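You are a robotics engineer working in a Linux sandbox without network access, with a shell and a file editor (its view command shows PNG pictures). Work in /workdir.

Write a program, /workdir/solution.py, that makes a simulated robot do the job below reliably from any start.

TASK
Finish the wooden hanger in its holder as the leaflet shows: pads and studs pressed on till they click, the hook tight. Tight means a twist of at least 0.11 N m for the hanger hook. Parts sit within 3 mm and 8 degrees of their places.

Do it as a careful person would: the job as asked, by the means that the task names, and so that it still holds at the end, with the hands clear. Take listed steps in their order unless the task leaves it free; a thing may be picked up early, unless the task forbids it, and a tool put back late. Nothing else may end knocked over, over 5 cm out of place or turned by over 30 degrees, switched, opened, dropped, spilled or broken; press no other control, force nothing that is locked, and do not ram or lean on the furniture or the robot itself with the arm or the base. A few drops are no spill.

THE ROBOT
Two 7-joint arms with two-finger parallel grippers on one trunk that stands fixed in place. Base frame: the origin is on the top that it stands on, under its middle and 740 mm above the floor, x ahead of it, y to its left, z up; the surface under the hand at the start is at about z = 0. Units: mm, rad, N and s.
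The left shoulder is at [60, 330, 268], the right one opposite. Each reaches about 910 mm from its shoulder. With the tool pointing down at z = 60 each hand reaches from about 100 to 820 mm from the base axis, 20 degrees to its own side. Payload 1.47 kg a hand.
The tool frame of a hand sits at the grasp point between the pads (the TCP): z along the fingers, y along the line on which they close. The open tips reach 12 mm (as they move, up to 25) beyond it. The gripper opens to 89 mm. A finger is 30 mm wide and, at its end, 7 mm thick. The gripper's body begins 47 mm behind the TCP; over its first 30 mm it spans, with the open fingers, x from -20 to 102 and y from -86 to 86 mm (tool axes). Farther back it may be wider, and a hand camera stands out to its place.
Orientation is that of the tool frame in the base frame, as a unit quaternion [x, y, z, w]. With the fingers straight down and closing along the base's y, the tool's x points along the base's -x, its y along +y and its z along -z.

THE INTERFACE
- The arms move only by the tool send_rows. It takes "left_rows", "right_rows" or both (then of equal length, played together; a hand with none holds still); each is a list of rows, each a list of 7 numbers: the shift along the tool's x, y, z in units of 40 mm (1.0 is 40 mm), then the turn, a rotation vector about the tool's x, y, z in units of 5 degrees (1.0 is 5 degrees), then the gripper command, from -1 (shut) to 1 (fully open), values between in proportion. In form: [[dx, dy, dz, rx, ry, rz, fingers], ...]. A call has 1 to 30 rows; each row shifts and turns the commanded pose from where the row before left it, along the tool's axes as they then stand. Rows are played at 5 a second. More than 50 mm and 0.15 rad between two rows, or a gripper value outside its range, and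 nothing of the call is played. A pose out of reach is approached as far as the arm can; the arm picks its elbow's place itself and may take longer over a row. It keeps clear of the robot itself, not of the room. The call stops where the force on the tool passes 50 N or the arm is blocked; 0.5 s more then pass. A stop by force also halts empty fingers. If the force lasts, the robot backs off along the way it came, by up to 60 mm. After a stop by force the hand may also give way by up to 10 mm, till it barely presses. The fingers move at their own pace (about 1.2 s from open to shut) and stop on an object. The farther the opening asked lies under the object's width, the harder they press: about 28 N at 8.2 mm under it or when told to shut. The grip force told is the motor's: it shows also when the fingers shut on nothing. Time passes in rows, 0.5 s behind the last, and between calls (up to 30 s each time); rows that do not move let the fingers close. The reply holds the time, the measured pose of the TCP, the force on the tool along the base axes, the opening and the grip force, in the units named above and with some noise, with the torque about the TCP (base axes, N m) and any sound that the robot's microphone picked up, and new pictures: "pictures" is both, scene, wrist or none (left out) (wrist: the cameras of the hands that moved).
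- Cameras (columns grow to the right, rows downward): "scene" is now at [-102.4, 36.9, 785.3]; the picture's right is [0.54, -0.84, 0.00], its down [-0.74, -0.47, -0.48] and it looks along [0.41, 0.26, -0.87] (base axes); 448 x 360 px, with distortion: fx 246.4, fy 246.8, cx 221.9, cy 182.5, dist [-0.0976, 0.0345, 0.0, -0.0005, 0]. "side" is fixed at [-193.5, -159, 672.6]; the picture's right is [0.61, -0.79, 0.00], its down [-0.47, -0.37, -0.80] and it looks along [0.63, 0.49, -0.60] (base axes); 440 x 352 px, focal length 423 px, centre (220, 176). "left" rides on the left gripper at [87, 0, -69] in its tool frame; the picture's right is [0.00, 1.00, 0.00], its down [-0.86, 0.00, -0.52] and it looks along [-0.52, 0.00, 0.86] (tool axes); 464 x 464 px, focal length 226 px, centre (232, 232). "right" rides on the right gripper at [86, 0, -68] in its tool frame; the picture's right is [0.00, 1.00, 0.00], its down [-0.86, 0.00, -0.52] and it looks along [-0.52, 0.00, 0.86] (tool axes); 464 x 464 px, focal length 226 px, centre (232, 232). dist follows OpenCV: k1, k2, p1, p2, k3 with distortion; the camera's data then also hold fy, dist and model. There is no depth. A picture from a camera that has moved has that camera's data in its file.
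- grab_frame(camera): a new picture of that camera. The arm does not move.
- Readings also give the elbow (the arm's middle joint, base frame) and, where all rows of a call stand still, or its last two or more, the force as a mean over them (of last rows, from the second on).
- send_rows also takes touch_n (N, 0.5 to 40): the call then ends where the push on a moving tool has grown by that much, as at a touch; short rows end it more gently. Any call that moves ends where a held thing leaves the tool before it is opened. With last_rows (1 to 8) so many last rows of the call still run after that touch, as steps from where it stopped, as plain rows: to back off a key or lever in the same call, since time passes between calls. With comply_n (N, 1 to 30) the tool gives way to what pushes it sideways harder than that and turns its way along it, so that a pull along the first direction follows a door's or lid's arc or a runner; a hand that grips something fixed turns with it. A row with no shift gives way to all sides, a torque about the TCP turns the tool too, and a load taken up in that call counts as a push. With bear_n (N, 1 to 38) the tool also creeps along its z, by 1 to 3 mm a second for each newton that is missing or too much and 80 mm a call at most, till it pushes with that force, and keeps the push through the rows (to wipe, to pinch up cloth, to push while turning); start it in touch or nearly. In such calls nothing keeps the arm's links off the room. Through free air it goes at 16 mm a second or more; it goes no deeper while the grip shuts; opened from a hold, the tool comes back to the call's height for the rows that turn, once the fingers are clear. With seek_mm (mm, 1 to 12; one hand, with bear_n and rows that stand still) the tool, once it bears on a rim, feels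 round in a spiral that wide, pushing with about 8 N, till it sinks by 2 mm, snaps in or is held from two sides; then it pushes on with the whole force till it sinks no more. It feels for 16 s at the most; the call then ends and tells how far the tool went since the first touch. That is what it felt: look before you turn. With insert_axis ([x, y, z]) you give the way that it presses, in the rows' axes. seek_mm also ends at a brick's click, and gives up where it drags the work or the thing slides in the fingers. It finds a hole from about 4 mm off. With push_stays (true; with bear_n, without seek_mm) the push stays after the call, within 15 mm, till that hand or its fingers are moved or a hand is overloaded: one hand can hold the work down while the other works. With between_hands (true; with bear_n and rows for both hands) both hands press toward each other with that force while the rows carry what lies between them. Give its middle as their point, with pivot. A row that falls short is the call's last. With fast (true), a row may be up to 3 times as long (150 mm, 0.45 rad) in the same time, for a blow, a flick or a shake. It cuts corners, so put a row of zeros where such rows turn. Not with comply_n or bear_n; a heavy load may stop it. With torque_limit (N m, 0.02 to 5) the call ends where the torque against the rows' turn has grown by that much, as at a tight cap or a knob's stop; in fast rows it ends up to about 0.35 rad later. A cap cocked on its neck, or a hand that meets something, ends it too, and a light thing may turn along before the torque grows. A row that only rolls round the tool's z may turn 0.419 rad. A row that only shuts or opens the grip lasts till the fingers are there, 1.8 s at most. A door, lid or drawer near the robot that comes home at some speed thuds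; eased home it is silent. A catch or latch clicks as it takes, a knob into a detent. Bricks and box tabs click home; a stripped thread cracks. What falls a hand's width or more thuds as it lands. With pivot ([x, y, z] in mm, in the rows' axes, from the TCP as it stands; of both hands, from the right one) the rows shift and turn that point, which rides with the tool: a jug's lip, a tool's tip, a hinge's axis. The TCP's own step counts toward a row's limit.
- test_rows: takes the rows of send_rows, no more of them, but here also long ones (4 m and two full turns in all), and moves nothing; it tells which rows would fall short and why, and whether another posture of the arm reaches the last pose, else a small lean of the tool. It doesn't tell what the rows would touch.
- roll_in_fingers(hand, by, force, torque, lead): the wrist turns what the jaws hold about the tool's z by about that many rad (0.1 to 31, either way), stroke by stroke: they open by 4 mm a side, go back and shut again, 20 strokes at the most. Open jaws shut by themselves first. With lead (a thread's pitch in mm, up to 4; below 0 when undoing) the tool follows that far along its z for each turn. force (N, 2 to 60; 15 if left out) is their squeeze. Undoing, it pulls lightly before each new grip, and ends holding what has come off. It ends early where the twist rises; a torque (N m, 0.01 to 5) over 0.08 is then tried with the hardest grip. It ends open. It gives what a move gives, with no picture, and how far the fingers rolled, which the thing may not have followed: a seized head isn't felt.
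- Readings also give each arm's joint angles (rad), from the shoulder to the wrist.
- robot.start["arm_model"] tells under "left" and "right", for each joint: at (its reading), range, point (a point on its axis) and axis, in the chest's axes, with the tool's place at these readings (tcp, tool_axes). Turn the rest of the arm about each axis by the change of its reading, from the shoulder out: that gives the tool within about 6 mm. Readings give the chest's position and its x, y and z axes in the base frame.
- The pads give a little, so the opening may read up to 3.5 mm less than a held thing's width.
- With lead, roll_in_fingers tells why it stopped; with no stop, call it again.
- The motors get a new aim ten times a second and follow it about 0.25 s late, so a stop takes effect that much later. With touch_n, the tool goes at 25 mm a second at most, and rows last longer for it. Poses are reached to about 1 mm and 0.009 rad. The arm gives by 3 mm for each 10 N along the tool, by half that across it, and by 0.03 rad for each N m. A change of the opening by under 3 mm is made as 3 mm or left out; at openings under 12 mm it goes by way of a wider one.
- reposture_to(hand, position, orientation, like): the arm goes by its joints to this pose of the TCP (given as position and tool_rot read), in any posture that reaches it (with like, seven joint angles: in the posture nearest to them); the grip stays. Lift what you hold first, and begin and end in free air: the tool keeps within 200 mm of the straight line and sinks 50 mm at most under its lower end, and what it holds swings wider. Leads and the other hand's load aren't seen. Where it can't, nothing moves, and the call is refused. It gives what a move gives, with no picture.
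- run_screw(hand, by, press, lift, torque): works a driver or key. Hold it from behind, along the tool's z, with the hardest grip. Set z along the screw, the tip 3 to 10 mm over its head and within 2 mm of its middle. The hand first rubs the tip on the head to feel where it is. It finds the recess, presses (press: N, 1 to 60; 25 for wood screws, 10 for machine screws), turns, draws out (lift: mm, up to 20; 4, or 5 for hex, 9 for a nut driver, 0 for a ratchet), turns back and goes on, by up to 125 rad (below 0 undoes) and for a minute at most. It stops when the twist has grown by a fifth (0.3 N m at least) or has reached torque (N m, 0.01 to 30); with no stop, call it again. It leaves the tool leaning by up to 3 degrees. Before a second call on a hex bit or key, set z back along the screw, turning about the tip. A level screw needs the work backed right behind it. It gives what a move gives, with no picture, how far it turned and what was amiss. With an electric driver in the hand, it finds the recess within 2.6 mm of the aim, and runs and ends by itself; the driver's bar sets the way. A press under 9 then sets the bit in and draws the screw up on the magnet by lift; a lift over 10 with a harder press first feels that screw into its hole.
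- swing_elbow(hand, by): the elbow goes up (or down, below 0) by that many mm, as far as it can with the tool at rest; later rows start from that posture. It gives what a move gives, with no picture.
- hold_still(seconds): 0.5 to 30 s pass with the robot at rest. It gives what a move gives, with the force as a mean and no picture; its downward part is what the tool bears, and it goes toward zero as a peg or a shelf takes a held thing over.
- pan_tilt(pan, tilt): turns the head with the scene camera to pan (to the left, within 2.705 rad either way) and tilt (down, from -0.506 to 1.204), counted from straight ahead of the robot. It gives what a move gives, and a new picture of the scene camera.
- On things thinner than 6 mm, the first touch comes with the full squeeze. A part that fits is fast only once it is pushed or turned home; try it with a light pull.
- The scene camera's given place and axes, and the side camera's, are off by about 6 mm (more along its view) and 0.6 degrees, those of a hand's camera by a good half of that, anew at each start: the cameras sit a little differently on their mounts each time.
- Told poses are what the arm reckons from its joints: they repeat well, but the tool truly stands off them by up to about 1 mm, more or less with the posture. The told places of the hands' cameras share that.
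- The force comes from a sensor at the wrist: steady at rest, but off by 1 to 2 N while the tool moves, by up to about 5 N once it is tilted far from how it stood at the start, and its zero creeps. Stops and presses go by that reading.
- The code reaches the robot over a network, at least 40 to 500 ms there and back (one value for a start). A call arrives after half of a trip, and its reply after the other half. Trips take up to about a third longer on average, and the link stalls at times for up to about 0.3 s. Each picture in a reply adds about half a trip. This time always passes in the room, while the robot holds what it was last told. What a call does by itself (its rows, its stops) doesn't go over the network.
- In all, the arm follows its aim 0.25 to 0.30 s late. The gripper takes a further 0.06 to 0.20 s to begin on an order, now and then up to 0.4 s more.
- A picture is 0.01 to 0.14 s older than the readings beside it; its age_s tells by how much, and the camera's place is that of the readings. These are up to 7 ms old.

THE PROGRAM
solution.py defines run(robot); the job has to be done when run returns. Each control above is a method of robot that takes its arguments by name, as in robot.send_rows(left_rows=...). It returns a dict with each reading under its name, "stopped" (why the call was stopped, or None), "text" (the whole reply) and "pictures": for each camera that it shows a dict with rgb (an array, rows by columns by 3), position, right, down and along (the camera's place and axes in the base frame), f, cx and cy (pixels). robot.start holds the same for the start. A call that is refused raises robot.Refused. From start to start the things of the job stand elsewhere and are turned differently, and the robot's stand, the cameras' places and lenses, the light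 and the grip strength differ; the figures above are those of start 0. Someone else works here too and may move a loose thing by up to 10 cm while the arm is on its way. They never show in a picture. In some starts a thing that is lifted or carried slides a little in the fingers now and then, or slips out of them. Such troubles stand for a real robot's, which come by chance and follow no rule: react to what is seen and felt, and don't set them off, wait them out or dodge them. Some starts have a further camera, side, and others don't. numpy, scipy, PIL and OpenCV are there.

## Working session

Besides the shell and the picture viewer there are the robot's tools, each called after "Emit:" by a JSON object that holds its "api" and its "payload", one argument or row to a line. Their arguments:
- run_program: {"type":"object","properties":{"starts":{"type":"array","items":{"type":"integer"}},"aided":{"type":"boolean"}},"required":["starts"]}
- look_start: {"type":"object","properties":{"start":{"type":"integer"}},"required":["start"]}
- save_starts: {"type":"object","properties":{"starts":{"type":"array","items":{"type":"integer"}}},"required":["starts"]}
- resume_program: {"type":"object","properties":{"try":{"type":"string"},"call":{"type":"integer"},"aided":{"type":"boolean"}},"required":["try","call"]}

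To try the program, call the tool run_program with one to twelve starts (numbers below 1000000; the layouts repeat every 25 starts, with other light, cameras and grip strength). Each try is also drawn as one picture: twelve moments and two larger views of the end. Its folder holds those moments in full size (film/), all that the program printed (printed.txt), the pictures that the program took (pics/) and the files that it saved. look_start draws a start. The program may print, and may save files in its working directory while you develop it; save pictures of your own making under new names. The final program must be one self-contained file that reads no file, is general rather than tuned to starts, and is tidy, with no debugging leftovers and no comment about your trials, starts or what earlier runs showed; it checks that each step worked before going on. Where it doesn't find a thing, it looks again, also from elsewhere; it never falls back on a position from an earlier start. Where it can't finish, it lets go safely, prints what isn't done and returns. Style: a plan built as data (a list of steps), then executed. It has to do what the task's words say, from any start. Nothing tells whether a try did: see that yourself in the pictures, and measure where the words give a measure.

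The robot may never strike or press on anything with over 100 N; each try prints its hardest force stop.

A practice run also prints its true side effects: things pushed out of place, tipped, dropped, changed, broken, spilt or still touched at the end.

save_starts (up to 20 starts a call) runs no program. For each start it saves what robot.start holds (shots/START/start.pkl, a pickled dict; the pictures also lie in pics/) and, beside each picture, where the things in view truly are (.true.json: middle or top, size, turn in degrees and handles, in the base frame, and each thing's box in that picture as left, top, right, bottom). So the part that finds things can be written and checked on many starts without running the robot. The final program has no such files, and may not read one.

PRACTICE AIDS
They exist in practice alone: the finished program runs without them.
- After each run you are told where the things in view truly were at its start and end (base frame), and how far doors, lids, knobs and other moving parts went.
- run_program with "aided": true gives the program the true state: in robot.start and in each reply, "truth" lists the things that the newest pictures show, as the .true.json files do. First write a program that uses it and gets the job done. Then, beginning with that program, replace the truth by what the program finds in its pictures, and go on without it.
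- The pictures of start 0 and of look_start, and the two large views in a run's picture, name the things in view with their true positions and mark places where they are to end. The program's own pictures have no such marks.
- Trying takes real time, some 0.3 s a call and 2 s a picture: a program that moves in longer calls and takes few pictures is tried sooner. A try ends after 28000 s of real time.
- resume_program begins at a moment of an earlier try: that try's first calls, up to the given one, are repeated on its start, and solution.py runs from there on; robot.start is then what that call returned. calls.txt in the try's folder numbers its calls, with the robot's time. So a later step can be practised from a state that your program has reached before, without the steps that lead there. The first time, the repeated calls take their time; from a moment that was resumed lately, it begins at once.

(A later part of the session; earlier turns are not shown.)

```bash
cd /workdir && cat src/60_arm.py src/70_eyes.py
```

```text
# ---------------------------------------------------------------- driving an arm

class NoWay(Trouble):
    """No clear way leads to a pose."""


class Arm:
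    def __init__(self, robot, side):
        self.robot, self.side, self.reading = robot, side, robot.start
        chest = pose(robot.start["chest position"])
        chest[:3, :3] = np.array(robot.start["chest axes"]).T
        self.chain = Chain(robot.start["arm_model"][side], chest)
        self.aim = self.tool                # the commanded pose
        self.asked = self.opening           # the commanded opening
        self.held = 0.0                     # the width of what the fingers hold
        self.clicks = 0                     # how many were heard
        self.guard = {}                     # once the arm has met something unforeseen, it travels by touch

    def read(self, name):
        return np.array(self.reading[f"{self.side}_{name}"], float)

    @property
    def tool(self):
        return pose(self.read("position"), Rotation.from_quat(self.read("tool_rot")).as_rotvec())

    @property
    def opening(self):
        return float(self.read("opening"))

    def rows(self, poses):
        rows = []
        for first, second in zip([self.aim, *poses], poses):
            shift, turn = (inverse(first) @ second)[:3, 3] / 40, turn_between(first, second) / (5 * DEG)
            rows.append(np.round([*shift, *turn, np.clip(self.asked / 44.4 - 1, -1, 1)], 7).tolist())
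        return {f"{self.side}_rows": rows}

    def play(self, poses, pictures="none", **options):
        """Goes through these poses, one a row. Tells why it was stopped, or None."""
        for k in range(0, len(poses), 30):
            some = list(poses[k:k + 30])
            self.reading = self.robot.send_rows(**self.rows(some), pictures=pictures, **options)
            self.clicks += any(sound in str(self.reading.get("heard")) for sound in ("snap", "click"))
            stopped = self.reading["stopped"]
            self.aim = self.tool if stopped or "bear_n" in options else some[-1]
            if stopped:
                break
        if self.held and "left the tool" in str(stopped):
            self.rest(4)
        if self.held and self.opening < self.held / 2:
            self.held = 0.0
            raise Trouble("the part slipped out of the fingers")
        return stopped

    def rest(self, rows=2, **options):
        return self.play([self.aim] * rows, **options)

    def settle(self):
        """In free air the tool stands where it is commanded; presses and stops leave that unknown."""
        tool = self.tool
        if np.linalg.norm(tool[:3, 3] - self.aim[:3, 3]) > 1.3 or np.linalg.norm(turn_between(tool, self.aim)) > 0.012:
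            self.aim = tool

    def line(self, goal, step=15.0, **options):
        """Goes straight to the goal."""
        shift, turn = goal[:3, 3] - self.aim[:3, 3], turn_between(self.aim, goal)
        count = int(max(np.linalg.norm(shift) / step, np.linalg.norm(turn) / 0.12)) + 1
        poses = [moved(self.aim, share * shift) @ pose(turn=share * turn) for share in np.arange(1, count + 1) / count]
        return self.play(poses + [goal], **options)

    def glide(self, goal, step=15.0):
        """Goes straight to a goal in free air, and makes sure that it got there."""
        for _ in range(3):
            stopped = self.line(goal, step)
            self.settle()
            if np.allclose(self.aim, goal) or "passed its limit" in str(stopped):
                return

    def lift(self, height):
        self.glide(self.chain.tools(self.chain.stances(moved(self.tool, height * UP))), step=10)

    def fingers(self, opening):
        self.asked, self.held = opening, 0.0
        self.rest(3)

    def press(self, forces):
        """Pushes straight down from a touch, with one force after the other, until something clicks.

        The arm bends sideways under the load, so the aim leans against that.
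        """
        touch, clicks = self.tool, self.clicks
        lean, depth, push = -0.5 * heading(self.chain.stances(touch)[1]), 0.0, 0.0
        for force in forces:
            depth += 0.3 * max(force - push, 0)
            self.play([moved(touch, depth * (lean - UP))] * 3, touch_n=float(np.clip(46 - push, 2, 40)))
            push = self.read("wrist_force")[2]
            if self.clicks > clicks or self.tool[2, 3] < touch[2, 3] - 8:
                break
            lean -= ((self.tool - touch)[:3, 3] - 0.15 * self.read("wrist_force")) * (1, 1, 0) / (depth + 2)
        self.line(moved(touch, 4 * UP), step=5)

    def travel(self, goal, space, cover=None, hover=0.0):
        """Goes by a clear way to a pose, or to where it can sink to it by hover."""
        cover = hand_balls(max(self.opening, self.asked)) if cover is None else cover
        self.raise_elbow()
        wound_up = np.abs(self.read("joint angles")[[0, 2]]).max() > 2.6 and not self.held
        if not wound_up and self.follow(goal, space, cover, hover):
            return
        ways_up = self.chain.high_above(self.aim), moved(self.aim, (SAFE_HEIGHT + 70 - self.aim[2, 3]) * UP)
        if any(self.follow(high, space, cover) for high in ways_up):
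            self.reposture(self.chain.high_above(goal))
        if not self.follow(goal, space, cover, hover):
            self.chain.missed.append(goal)
            raise NoWay("no clear way for the arm")

    def reaches(self, poses):
        outline = poses[:-1][::-(len(poses) // 29 + 1)][::-1] + poses[-1:]
        return "fall short" not in self.robot.test_rows(**self.rows(outline))["text"]

    def follow(self, goal, space, cover, hover=0.0):
        """Like travel, but without a change of posture; tells whether there was a way."""
        over = moved(goal, hover * UP)
        for poses in itertools.islice(space.routes(self.aim, self.read("joint angles"), goal, cover, hover), 8):
            if self.reaches([*poses, goal]):
                stopped = self.drive([*poses[:-1], over])
                if stopped or np.linalg.norm(self.tool[:3, 3] - over[:3, 3]) > 8:
                    self.chain.missed.append(goal)
                    self.back_out(poses)
                    raise Trouble(f"the arm did not get there ({stopped})")
                if not np.allclose(self.aim, over):
                    self.glide(over)
                return not hover or self.reaches([goal])
        return False

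    def drive(self, poses):
        """Plays a way through free air. Where the hand pitches much, it pauses now and then to raise the elbow."""
        count = 7 if np.ptp(self.chain.stances(np.array(poses))[:, 4]) > 40 * DEG else len(poses)
        for k in range(0, len(poses), count):
            some = poses[k:k + count]
            stopped = self.play(some + some[-1:], **self.guard)
            self.settle()
            if stopped:
                return stopped
            self.raise_elbow()
        return None

    def back_out(self, poses):
        """Goes a few rows back along a way on which the arm got stuck."""
        self.guard = {"touch_n": 12}
        reached = np.linalg.norm((poses - self.tool) * (100, 100, 100, 1), axis=(1, 2)).argmin()
        for earlier in poses[:reached][:-4:-1]:
            self.line(earlier)

    def raise_elbow(self):
        """Rows let the elbow wander sideways; this brings it back up."""
        angles, reached = self.chain.postures(self.aim[None])
        elbow = self.chain.forward(angles)[1][0, 3]
        if reached[0] and np.linalg.norm(elbow - self.read("elbow")) > 60 and elbow[2] > self.read("elbow")[2] + 3:
            try:
                self.reading = self.robot.swing_elbow(hand=self.side, by=float(elbow[2] - self.read("elbow")[2]))
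            except self.robot.Refused:
                return
            self.settle()

    def reposture(self, goal, twist=0.0):
        """Goes to the elbow-up posture for this pose, with the shoulder twisted that far to the left under the upper arm."""
        like = self.chain.postures(goal[None])[0][0] + (-twist, 0, twist, 0, 0, 0, 0)
        try:
            self.reading = self.robot.reposture_to(hand=self.side, position=goal[:3, 3].tolist(), like=like.tolist(),
                                                   orientation=Rotation.from_matrix(goal[:3, :3]).as_quat().tolist())
        except self.robot.Refused:
            return
        self.aim = goal
        self.settle()


# ---------------------------------------------------------------- looking with a hand's camera

# The order in which a survey picks out the parts, with the support needed. The hook's nut looks much like a stud.
SEARCH_ORDER = [(PAD, 0.5), (RING, 0.5), (STUD, 0.78), (HOOK, 0.5), (STUD, 0.62)]
# Radius, bearing, yaw and pitch (degrees) of the stances from which the table is surveyed.
SURVEY = [(270, 85, 0, -8), (270, 40, 0, -12), (270, -5, 0, -12), (270, -50, 0, -12),
          (290, -45, -110, 5), (250, 0, -160, 0), (280, 45, 110, 5)]
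MOUNT_LEEWAY = [3] * 3 + [0.01] * 3


class Eyes:
    def __init__(self, arm, world):
        self.arm, self.world, self.mount = arm, world, np.eye(4)
        self.lens = apply(inverse(arm.tool), [arm.reading["pictures"][arm.side]["position"]])[0]
        self.surveys = 0

    def shoot(self):
        self.arm.rest(1, pictures="wrist")
        view = View(self.arm.reading["pictures"][self.arm.side], self.arm.tool, self.arm.opening, self.mount)
        view.sort_colours(self.world)
        return view

    def look_at(self, point, distance, unlike=(), yaw=None):
        """A view of the point from a clear place near by: from another side than other views, or with this yaw of the tool."""
        arm, space = self.arm, Space(self.arm.chain, self.world)
        choices = np.array(list(itertools.product(np.array(ALL_ROUND) * DEG, np.array((-15, 0, 15, 30)) * DEG, (1, 1.3, 1.7, 2.2))))
        sight = np.array([-np.sin(20 * DEG), 0, np.cos(20 * DEG)])
        tools = np.array([tool_pose(point, way, pitch) @ pose(-self.lens - far * distance * sight) for way, pitch, far in choices])
        eyes = apply(tools, [self.lens])[:, 0]
        rays = unit(eyes - point)
        costs = arm.chain.effort(arm.aim, tools) + 3 * choices[:, 2]
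        for aside in (10 * heading(way * np.pi / 2) for way in range(4)):
            costs += 1.5 * (cast(self.world.screens(), point + aside, rays)[0] < choices[:, 2] * distance)
            costs += 1.5 * (cast(self.world.leaflet_solids + self.world.robot_solids, point + aside + 8 * UP, -rays)[0] < 60)
        for view in unlike:
            costs += 12 * np.maximum(0, rays @ unit(view.eye - point) - np.cos(45 * DEG))
        if yaw is not None:
            costs += 4 * np.abs(wrap(choices[:, 0] - yaw)) + 2 * np.abs(choices[:, 1])
        cover = np.vstack([hand_balls(opening) for opening in np.linspace(0, WIDE_OPEN, 4)])
        costs[(space.ease(tools, cover) < 0.8) | (space.hand_gaps(moved(tools, -25 * UP), cover).min(1) < 5)] = np.inf
        for index in [index for index in np.argsort(costs)[:12:3] if np.isfinite(costs[index])]:
            try:
                arm.travel(tools[index], space)
            except NoWay:
                continue
            return self.shoot()
        raise Trouble("found no place to look from")

    def survey(self):
        """Views from high above; each survey takes them from other places."""
        swerve = (0, 14, -14, 7, -7)[self.surveys % 5]
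        self.surveys += 1
        views = []
        for radius, bearing, yaw, pitch in SURVEY:
            stance = np.array([radius + 2 * swerve, (bearing + swerve) * DEG, SAFE_HEIGHT, yaw * DEG, pitch * DEG])
            try:
                self.arm.travel(self.arm.chain.tools(stance), Space(self.arm.chain, self.world))
            except NoWay:
                continue
            if not views:
                self.arm.fingers(WIDE_OPEN)
            views.append(self.shoot())
        if not views:
            raise Trouble("could not survey the table")
        return views

    def hanger_views(self):
        hanger = self.world.hanger
        yaws = azimuth(hanger[:, 0]) + np.array([2, 1, 0, -1]) * np.pi / 2
        return [self.look_at(hanger[:3, 3] + 140 * UP + 15 * heading(yaw), 150, yaw=yaw) for yaw in yaws]

    def learn_table(self):
        """Finds the hanger, the leaflet, the bare table and the parts, and corrects the camera's mount."""
        world, views = self.world, self.survey()
        leeway = [10, 10, 0.05] + MOUNT_LEEWAY
        frame = find_hanger(views)
        if frame is None:
            raise Trouble("the hanger was not found")
        world.set_hanger(fit_hanger(views, frame, world.robot_solids, leeway, (4, 2.5, 1.5, 1)))
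        leaflet = find_leaflet(views, world)
        if leaflet is None:
            raise Trouble("the leaflet was not found")
        world.set_leaflet(leaflet)
        world.set_table(find_table(views, world, leaflet))
        views += self.hanger_views()
        world.set_hanger(fit_hanger(views, world.hanger, world.robot_solids + world.leaflet_solids, leeway, (3, 2, 1.2, 1)))
        if not self.gather_parts(views):
            self.gather_parts(views + self.survey())

    def gather_parts(self, views):
        """Replaces what is known of the loose parts by what these views show; tells whether they show all."""
        world = self.world
        for view in views:
            view.sort_colours(world)
        world.parts = [part for part in world.parts if part.fitted]
        for kind, least in SEARCH_ORDER:
            if world.missing(kind):
                world.parts += [part for part in find_parts(kind, views, world.parts) if part.support > least][:world.missing(kind)]
        return not any(world.missing(kind) for kind, _ in SEARCH_ORDER)

    def sighting(self, part, views, near=None):
        """A part like this one that the views show beside the other parts, near a point or round about; or None.

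        Less support is asked of a single view, and of a part on the holder, which may lie askew.
        """
        found = find_parts(part.kind, views, [other for other in self.world.parts if other is not part], near)
        least = part.kind.sure * (0.9 if len(views) == 1 or part.raised else 1)
        return next((seen for seen in found if seen.support > least and np.linalg.norm(seen.middle - part.middle) < 250), None)

    def find_again(self, part, views, near=None):
        """Moves the part to its sighting; tells whether there is one."""
        seen = self.sighting(part, views, near)
        if seen:
            part.rest, part.place, part.support, part.doubtful = seen.rest, seen.place, seen.support, seen.doubtful
        return seen is not None

    def examine(self, part):
        """Takes close views of the part's place until they leave no doubt how it lies; tells whether it is there.

        Glare or a like background can hide it from some sides, so a few views that do not show it are left out.
        """
        blind = []
        while len(blind) < (3 if part.views else 2):
            if len(part.views) >= 2:
                there = self.find_again(part, part.views, part.middle)
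                if not (there and part.doubtful and len(part.views) < 4):
                    return there
            view = self.look_at(part.middle, 165 + part.kind.height / 2, unlike=part.views + blind)
            (part.views if self.sighting(part, [view], part.middle) else blind).append(view)
        part.views += blind
        return False

    def study(self, part):
        """Finds how the part lies. If it has gone, looks round for it."""
        for attempts_left in (2, 1, 0):
            if self.examine(part):
                return
            views, part.views = part.views, []
            if not (attempts_left and (self.find_again(part, views[-1:])
                                       or self.find_again(part, [self.look_at(part.middle, 340, unlike=views)]))):
                break
        self.world.parts.remove(part)
        raise Trouble(f"the {part.kind.name} is not where it was")

    def confirm(self, part):
        """A last look before gripping: whether the part still lies as it did."""
        before, view = replace(part), self.shoot()
        patch = Patch(view, view.plain, part.kind.colour, part.middle, part.kind.radius, part.corners)
        drawn = patch.draw(part.kind.shape, part.pose)
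        shown = (drawn * patch.valid).sum()
        gone = shown > 0.3 * drawn.sum() and (drawn * patch.score).sum() < 0.2 * shown
        part.views = part.views[-3:] + [view]
        if gone or not self.find_again(part, part.views, part.middle) or np.linalg.norm((part.place - before.place)[:2, 3]) > 2.5:
            part.views = [view]
            return False
        part.place = part.turned_like(before.place)
        return part.lies_like(before, 10 * DEG)
```

```bash
cd /workdir && cat src/65_vision.py
```

```text
# ---------------------------------------------------------------- pictures

def blurred(image, sigma):
    return cv2.GaussianBlur(np.asarray(image, np.float32), (0, 0), sigma)


def grown(mask, pixels):
    disc = cv2.getStructuringElement(cv2.MORPH_ELLIPSE, (2 * pixels + 1, 2 * pixels + 1))
    return cv2.dilate(mask.astype(np.uint8), disc) > 0


def shrunk(mask, pixels):
    return ~grown(~mask, pixels)


def sample(image, pixels):
    return cv2.remap(np.asarray(image, np.float32), pixels.astype(np.float32), None, cv2.INTER_LINEAR)


class View:
    """A picture of a hand's camera. The mount, which the camera's views share, corrects its told pose."""

    def __init__(self, picture, tool, opening, mount):
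        axes = np.c_[picture["right"], picture["down"], picture["along"]]
        self.told = pose(picture["position"], Rotation.from_matrix(axes).as_rotvec())
        self.mount, self.tool, self.opening = mount, tool, opening
        self.focal, self.centre = picture["f"], np.array([picture["cx"], picture["cy"]]) - 0.5
        self.size = np.array(picture["rgb"].shape[1::-1])
        red, green, blue = np.moveaxis(np.log(blurred(picture["rgb"], 0.5) + 4), 2, 0)
        self.tones = np.dstack([red - green, green - blue, (red + green + blue) / 3])
        self.unhidden = ~self.mask(hand_shape(opening), tool, 4)
        self.world, self.plain, self.scores = None, None, {}

    @property
    def pose(self):
        return self.told @ self.mount

    @property
    def eye(self):
        return self.pose[:3, 3]

    def pixels(self, local):
        return local[..., :2] / np.maximum(local[..., 2:], 1) * self.focal + self.centre

    def project(self, points):
        return self.pixels(apply(inverse(self.pose), points))

    def scale(self, point):
        """Pixels to the mm at this point."""
        return self.focal / max(apply(inverse(self.pose), [point])[0, 2], 40)

    def rays(self, pixels):
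        return np.concatenate([(pixels - self.centre) / self.focal, np.ones_like(pixels[..., :1])], -1)

    def on_level(self, pixels, z=0.0):
        """Where the rays of these pixels meet a level plane."""
        rays = self.rays(pixels) @ self.pose[:3, :3].T
        return self.eye + rays * (z - self.eye[2]) / np.minimum(rays[..., 2:], -0.01)

    def draw(self, shape, frame, corner, size, fineness=1):
        """The shape's silhouette in a window of the picture, from 0 to 1."""
        canvas = np.zeros((size[1] * fineness, size[0] * fineness), np.uint8)
        to_camera = inverse(self.pose) @ frame
        for solid in shape:
            local = apply(to_camera, solid.corners)
            ahead = local[:, 2] > 15
            if not ahead.all():
                front, back = local[ahead][:, None], local[~ahead]
                cuts = front + (back - front) * (front[..., 2:] - 15) / (front[..., 2:] - back[:, 2:])
                local = np.vstack([local[ahead], cuts.reshape(-1, 3)])
            if len(local):
                outline = ((self.pixels(local) - corner + 0.5) * fineness - 0.5) * 8
                cv2.fillConvexPoly(canvas, cv2.convexHull(np.rint(outline).astype(np.int32)), 255, shift=3)
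        return cv2.resize(canvas, tuple(size), interpolation=cv2.INTER_AREA) / np.float32(255)

    def mask(self, shape, frame=np.eye(4), margin=1):
        return grown(self.draw(shape, frame, (0, 0), self.size) > 0, margin)

    def sort_colours(self, world):
        """Scores each pixel for the colours of the job's things, as they differ from the table's wood.

        The parts stand out where the background is plain: the table, the holder or the hanger.
        """
        pixels = np.dstack(np.meshgrid(*map(np.arange, self.size))).astype(float)
        table = on_grid(world.table, self.on_level(pixels)) & ~self.mask(world.robot_solids + world.leaflet_solids)
        hanger = self.mask(world.hanger_solids)
        self.world, self.plain = world, self.unhidden & (table | shrunk(hanger, 4))
        bare = self.plain & ~hanger
        wood = np.median(self.tones[bare if bare.sum() > 2000 else self.unhidden], axis=0)
        red, yellow, light = np.moveaxis(self.tones - wood, 2, 0)
        warmth, rosiness = red + yellow, red - 0.7 * yellow
        woody = (np.abs(blurred(rosiness, 1)) < 0.05) & (np.abs(blurred(warmth, 1)) < 0.17) & (light > -0.6)
        # Glare pales the wood, so paleness counts from that of the wood close by. It pales the dark holder, too.
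        nearest = ndimage.distance_transform_edt(~shrunk(bare, 3), return_distances=False, return_indices=True)
        level = np.clip(128 + 250 * warmth[tuple(nearest)], 0, 255).astype(np.uint8)
        paleness = ((cv2.medianBlur(level, 2 * int(12000 / max(self.eye[2], 100)) + 1) - 128.0) / 250 - warmth) / 0.28
        paleness *= np.where(hanger, np.clip((light + 0.55) / 0.4, 0, 1) * (paleness > 0), 1)
        paleness = np.minimum(paleness, 2 - np.abs(rosiness) / 0.08)
        # Chrome that mirrors the table shows only by its sparkle.
        sparkle = blurred(np.abs(light - cv2.medianBlur(np.clip(150 + 100 * light, 0, 255).astype(np.uint8), 21) / 100 + 1.5), 0.8)
        scores = {"wood": woody, "pink": rosiness / 0.5, "yellow": (yellow - 2.2 * np.maximum(red, 0)) / 0.8, "pale": paleness,
                  "chrome": np.maximum(paleness, shrunk(bare, 2) * sparkle / 0.45), "paper": (warmth < -0.15) & (light > 0),
                  "brown": (warmth > 0.2) | ((light < -0.35) & (warmth > -0.3))}
        self.scores = {colour: np.clip(score, -0.2, 1).astype(np.float32) for colour, score in scores.items()}


def table_map(views, colour, z=0.0, screens=()):
    """The share of the views that show this colour over each cell of the table."""
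    votes, voters = 0, 0.2
    for view in views:
        pixels = view.project(GRID + z * UP)
        seen = sample(view.unhidden & ~view.mask(screens), pixels)
        votes, voters = votes + seen * sample(view.scores[colour], pixels), voters + seen
    return votes / voters


def best_placement(layers, yaws, allowed):
    """The frame at which rectangles (xs, ys) collect the highest sum of means of their maps, and that sum."""
    offsets = GRID[:101, :101] - GRID[50, 50]
    best = -np.inf, None
    for yaw in yaws:
        x, y, _ = np.moveaxis(apply(flat_pose(0, 0, -yaw), offsets), 2, 0)
        total = 0
        for values, xs, ys in layers:
            inside = np.clip(np.min([x - xs[0], xs[1] - x, y - ys[0], ys[1] - y], axis=0) / CELL + 0.5, 0, 1)
            total = total + cv2.filter2D(values, -1, inside / inside.sum())
        cell = np.unravel_index(np.where(allowed, total, -np.inf).argmax(), total.shape)
        if total[cell] > best[0]:
            best = total[cell], flat_pose(*GRID[cell][:2], yaw)
    return best[::-1]


# ---------------------------------------------------------------- finding the hanger, the leaflet and the table

EDGE_ROUNDING = 1.0         # the rounded edges of the wood look this much lower than sharp ones


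def find_hanger(views):
    brown, wood = table_map(views, "brown", PLATE_TOP), table_map(views, "wood", PLATE_TOP)
    layers = [(brown - wood, (-160, 160), (-35, 35))] + [((wood - brown) / 4, xs, ys) for xs, ys in (
        ((-160, 160), (-60, -35)), ((-160, 160), (35, 50)), ((-190, -160), (-35, 35)), ((160, 190), (-35, 35)))]
    frame, merit = best_placement(layers, np.arange(-180, 0, 2) * DEG, True)
    return frame if merit > 0.8 else None


def find_leaflet(views, world):
    paper, wood = (table_map(views, colour, screens=world.screens()) for colour in ("paper", "wood"))
    layers = [(paper - wood, (-210, 210), (0, 25)), ((wood - paper) / 2, (-210, 210), (-20, 0)),
              ((wood - paper) / 8, (-240, -210), (0, 25)), ((wood - paper) / 8, (210, 240), (0, 25))]
    behind = apply(inverse(world.hanger), GRID)[..., 1] > 30
    frame, merit = best_placement(layers, azimuth(world.hanger[:, 0]) + np.arange(-36, 36, 1.0) * DEG, behind)
    return frame if merit > 0.8 else None


def find_table(views, world, leaflet):
    """The wood that the holder and the leaflet stand on, with the gaps filled that small things leave in it."""
    under_holder = world.off_hanger(GRID) < 15
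    under_leaflet = (np.abs(apply(inverse(leaflet), GRID)[..., :2]) < (200, 20)).all(2)
    wood = (table_map(views, "wood", screens=world.screens()) > 0.45) | under_holder | under_leaflet
    patches = ndimage.label(grown(shrunk(wood, 1), 1))[0]
    return np.pad(shrunk(grown(patches == np.median(patches[under_holder]), 8), 9)[1:-1, 1:-1], 1)


def visible_edges(view, frame, screens):
    """Points on the hanger's edges that show in the view (hanger's frame), and the way across each in the picture."""
    eye = apply(inverse(frame), [view.eye])[0]
    segments = []
    for solid in HANGER:
        rim = solid.corners[cv2.convexHull(view.project(apply(frame, solid.corners)).astype(np.float32), returnPoints=False)[:, 0]]
        segments += zip(rim, np.roll(rim, 1, axis=0)) if solid in PINS else solid.creases
    counts = [int(np.linalg.norm(end - start) / 3) + 1 for start, end in segments]
    points = np.vstack([start + (np.arange(n)[:, None] + 0.5) / n * (end - start) for (start, end), n in zip(segments, counts)])
    steps = np.repeat([(end - start) / n for (start, end), n in zip(segments, counts)], counts, axis=0)
    aside = 0.4 * unit(np.cross(steps, points - eye))
    (left, left_normals), (right, right_normals) = (cast(HANGER, eye, unit(points + side * aside - eye)) for side in (-1, 1))
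    shown = np.minimum(left, right) > np.linalg.norm(points - eye, axis=1) - 3
    shown &= (np.maximum(left, right) > np.minimum(left, right) + 5) | ((left_normals * right_normals).sum(1) < 0.82)
    pixels = view.project(apply(frame, points))
    shown &= sample(view.unhidden & ~view.mask(screens, margin=4), pixels[None])[0] > 0.99
    shown &= ((pixels > 8) & (pixels < view.size - 9)).all(1)
    along = view.project(apply(frame, points + steps)) - pixels
    points[:, 2] -= EDGE_ROUNDING * (points[:, 2] > 1)
    return points[shown], (along[:, ::-1] * (1, -1))[shown]


def fit_hanger(views, frame, screens, leeway, widths):
    """Lays the hanger's edges on those in the views, catching them from ever fewer pixels (widths) away.

    The leeway says how far the frame (x, y, yaw) and the camera's mount (shift, turn) may be expected
    to change. Corrects the mount and returns the frame.
    """
    mount, offsets, leeway = views[0].mount, np.arange(-9, 9.1, 0.5), np.array(leeway)
    total = np.zeros(9)

    def seen(view, points, change):
        camera = view.pose @ pose(change[3:6], change[6:])
        return view.pixels(apply(inverse(camera) @ frame @ flat_pose(*change[:3]), points))

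    for width in widths:
        slopes, strengths, lengths = [np.zeros((0, 9))], [np.zeros((0, len(offsets)))], [[]]
        for view in views:
            points, across = visible_edges(view, frame, screens)
            if len(points):
                pixels = seen(view, points, np.zeros(9))
                slopes.append(np.array([((seen(view, points, nudge / 100) - pixels) * unit(across)).sum(1) * 100
                                        for nudge in np.diag(leeway)]).T)
                tones = sample(view.tones * (1.5, 1.5, 1), pixels[:, None] + offsets[:, None] * unit(across)[:, None])
                strength = (np.gradient(tones, axis=1) ** 2).sum(2)
                strengths.append(strength / (strength.sum(1, keepdims=True) + 0.01))
                lengths.append(np.linalg.norm(across, axis=1))
        slopes, strengths, lengths = np.vstack(slopes), np.vstack(strengths), np.concatenate(lengths)
        change = np.zeros(9)
        for _ in range(15):
            pull = strengths * np.exp(-0.5 * ((offsets - (slopes @ change)[:, None]) / width) ** 2) * lengths[:, None] / 10
            change = np.linalg.solve(slopes.T @ (pull.sum(1)[:, None] * slopes) + np.eye(9), slopes.T @ pull @ offsets - total)
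        total += change
        change *= leeway
        frame = frame @ flat_pose(*change[:3])
        mount[:] = mount @ pose(change[3:6], change[6:])
    return frame


# ---------------------------------------------------------------- finding the parts

class Patch:
    """A window of a view round a point, with the scores for one colour, less what hides any of the given corners."""

    def __init__(self, view, valid, colour, point, radius, corners):
        self.view, self.scale = view, min(view.scale(point), 2.5)
        half = int(radius * self.scale * 1.25) + 4
        self.corner, self.size = np.rint(view.project([point])[0]) - half, (2 * half + 1, 2 * half + 1)
        pixels = self.corner + np.dstack(np.meshgrid(*map(np.arange, self.size)))
        hiding = [solid for solid in view.world.hanger_solids if (solid.cast(view.eye, corners - view.eye)[0] < 0.98).any()]
        self.valid = (sample(valid, pixels) > 0.5) & ~grown(view.draw(hiding, np.eye(4), self.corner, self.size) > 0, 1)
        self.score = sample(view.scores[colour], pixels) * self.valid

    def draw(self, shape, frame, shift=0):
        return blurred(self.view.draw(shape, frame, self.corner - shift, self.size, 3), 1)

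    def shading(self, shape, frame, shift):
        """How well the light and shade inside the silhouette go with the ways that the shape faces, from 0 to 1."""
        inside = (self.view.draw(shape, frame, self.corner - shift, self.size, 3) > 0.99) & self.valid
        core = shrunk(inside, 1)
        if core.sum() < 30:
            return 0.0
        pixels = self.corner + np.argwhere(inside)[:, ::-1]
        camera = inverse(frame) @ self.view.pose
        facing = np.zeros((*inside.shape, 3))
        facing[inside] = cast(shape, camera[:3, 3], self.view.rays(pixels - shift) @ camera[:3, :3].T)[1]
        basis = np.c_[blurred(facing, 1)[core], blurred(inside, 1)[core], np.ones(core.sum())]
        light = sample(self.view.tones[..., 2], pixels[None])[0, core[inside]]
        misfit = light - basis @ np.linalg.lstsq(basis, light, rcond=None)[0]
        return 1 - (misfit.var() + 4e-4) / (light.var() + 4e-4)


def fit_silhouette(shape, posed, patches, nudges, rounds=6):
    """Finds the change for which posed(change) lays the shape's silhouette on the patches' scores.

    Each view may be off a little by itself. Returns the change with the support: the correlation of
    silhouette and scores, less where the shape is faint, mostly hidden or shaded unlike itself.
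    """
    count, shifts = len(nudges), np.zeros((len(patches), 2))
    change, unknowns = np.zeros(count), count + shifts.size
    stiffness = np.r_[[0.3] * count, np.repeat([1 / np.sqrt(patch.scale) for patch in patches], 2)]
    for turn in range(rounds + 1):
        slopes, errors = [np.diag(stiffness)], [-stiffness * np.r_[np.zeros(count), shifts.ravel()]]
        matches, weights = np.zeros((2, len(patches)))
        for k, (patch, shift) in enumerate(zip(patches, shifts)):
            drawn = patch.draw(shape, posed(change), shift)
            near = grown(drawn > 0.2, int(2 + 3 * patch.scale)) & patch.valid
            if drawn[near].sum() < 0.3 * drawn.sum() + 3:
                continue
            model, score = drawn[near] - drawn[near].mean(), patch.score[near] - patch.score[near].mean()
            gain = max(model @ score / (model @ model + 1e-6), 0)
            matches[k] = gain * np.linalg.norm(model) / (np.linalg.norm(score) + 1e-6) * min(1, gain / 0.3)
            weights[k] = (drawn[near].sum() / drawn.sum()) ** 2 * np.sqrt(patch.scale)
            slope = np.zeros((unknowns, near.sum()))
            slope[:count] = [(patch.draw(shape, posed(change + nudge), shift)
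                              - patch.draw(shape, posed(change - nudge), shift))[near] / 2 for nudge in np.diag(nudges)]
            slope[count + 2 * k:][:2] = -np.array(np.gradient(drawn))[::-1, near]
            slopes.append(gain * (slope.T - slope.mean(1)))
            errors.append(score - gain * model)
        weights /= weights.sum() + 0.12
        step = np.clip(np.linalg.lstsq(np.vstack(slopes), np.concatenate(errors), rcond=None)[0], -4, 4)
        if turn == rounds or np.abs(step).max() < 0.1 or matches @ weights < min(0.1 + 0.1 * turn, 0.3):
            break
        change += step[:count] * nudges
        shifts += step[count:].reshape(-1, 2)
    shadings = np.array([patch.shading(shape, posed(change), shift) if match else 0
                         for patch, shift, match in zip(patches, shifts, matches)])
    return change, (matches * (0.9 + 0.1 * shadings)) @ weights


def rough_guesses(kind, patch, level):
    """For each way to rest at this level, the places where the part best matches the patch."""
    guesses = []
    for rest, lie in kind.rests.items():
        resting = Part(kind, rest, np.eye(4))
        shape, height, turns = kind.on_table(rest), resting.middle[2], resting.symmetry
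        centre = patch.corner + patch.size[0] // 2
        reach = patch.size[0] // 4
        matches = []
        for yaw in np.arange(0, 360 / turns, 15) * DEG:
            drawn = patch.draw(shape, pose(patch.view.on_level(centre, level + height) - height * UP, (0, 0, yaw)) @ lie)
            near = grown(drawn > 0.2, int(2 + 4 * patch.scale))
            model = np.float32(near * (drawn - drawn.sum() / max(near.sum(), 1)))
            _, match, _, at = cv2.minMaxLoc(cv2.matchTemplate(np.pad(patch.score, reach), model, cv2.TM_CCORR))
            matches.append((match / (np.linalg.norm(model) + 1), yaw, patch.view.on_level(centre + at - reach, level + height)))
        for before, (match, yaw, point), after in zip(matches[-1:] + matches, matches, matches[1:] + matches):
            if match >= max(before[0], after[0]):
                guesses.append(Part(kind, rest, pose(point - height * UP, (0, 0, yaw)), match))
    guesses = sorted((guess for guess in guesses if patch.view.world.lets_rest(guess, 12)), key=lambda guess: -guess.support)
    return [guess for k, guess in enumerate(guesses) if guess.support >= 0.7 * guesses[0].support
            and sum(better.rest == guess.rest for better in guesses[:k]) < 3]


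def blobs(view, valid, colour):
    """The area, the centre and the extent of each blob of this colour, in pixels. The higher level stands out of glare."""
    for level in (0.25, 0.65):
        coloured = grown(valid & (blurred(view.scores[colour] * valid, 0.7) > level), 1)
        _, _, stats, centres = cv2.connectedComponentsWithStats(coloured.astype(np.uint8))
        yield from zip(stats[1:, 4], centres[1:], stats[1:, 2:4].max(1))


def refine(part, views, valids):
    """Moves the part to where it best matches the valid pixels of the views."""
    kind, place, lie, world = part.kind, part.place, part.kind.rests[part.rest], views[0].world
    patches = [Patch(*seen, kind.colour, part.middle, kind.radius, part.corners[::3]) for seen in zip(views, valids)]
    patches = sorted(patches, key=lambda patch: -patch.valid.mean() ** 2 * patch.scale)[:5]
    change, part.support = fit_silhouette(kind.on_table(part.rest), lambda change: place @ flat_pose(*change) @ lie,
                                          [patch for patch in patches if patch.valid.any()], (0.7, 0.7, 1 / kind.radius))
    part.place = place @ flat_pose(*change)
    if not world.lets_rest(part, 5):
        part.support = 0.0
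    return part


def find_parts(kind, views, others, near=None):
    """The parts of this kind that the views show beside the others, the best supported first.

    One that fell may also have come to rest on the holder, or loosely on its seat.
    """
    hiding = [solid for other in others for solid in placed(other.kind.shape, other.pose)]
    valids = [view.plain & ~view.mask(hiding, margin=3) for view in views]
    leads = []
    for view, valid in zip(views, valids):
        for area, centre, extent in blobs(view, valid, kind.colour):
            point = view.on_level(centre, 10 if near is None else near[2])
            if 0.45 < extent / view.scale(point) / kind.radius < 7 and (near is None or np.linalg.norm(point - near) < kind.radius + 15):
                leads.append((area, view, valid, centre, point))
    found, tried = [], []
    for _, view, valid, centre, point in sorted(leads, key=lambda lead: -lead[0]):
        if sum(part.support for part in found
               if np.linalg.norm(view.project([part.middle])[0] - centre) < 0.6 * kind.radius * view.scale(point)) < 1.3:
            guesses = []
            for level in (0, PLATE_TOP, JAWS_TOP, kind.seat):
                point = view.on_level(centre, level + 10)
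                if not level or view.world.off_hanger(point) < kind.radius:
                    patch = Patch(view, valid, kind.colour, point, 1.3 * kind.radius, np.array([point + 30 * UP]))
                    guesses += rough_guesses(kind, patch, level)
            tried += [refine(guess, views, valids) for guess in guesses]
            found += sorted(guesses, key=lambda part: -part.support)[:1]
    found.sort(key=lambda part: -part.support)
    for part in found:
        part.doubtful = any(part.overlaps(rival) and not part.lies_like(rival) and rival.support > part.support - 0.008 for rival in tried)
    return [part for k, part in enumerate(found) if not any(part.overlaps(better) for better in found[:k])]
```

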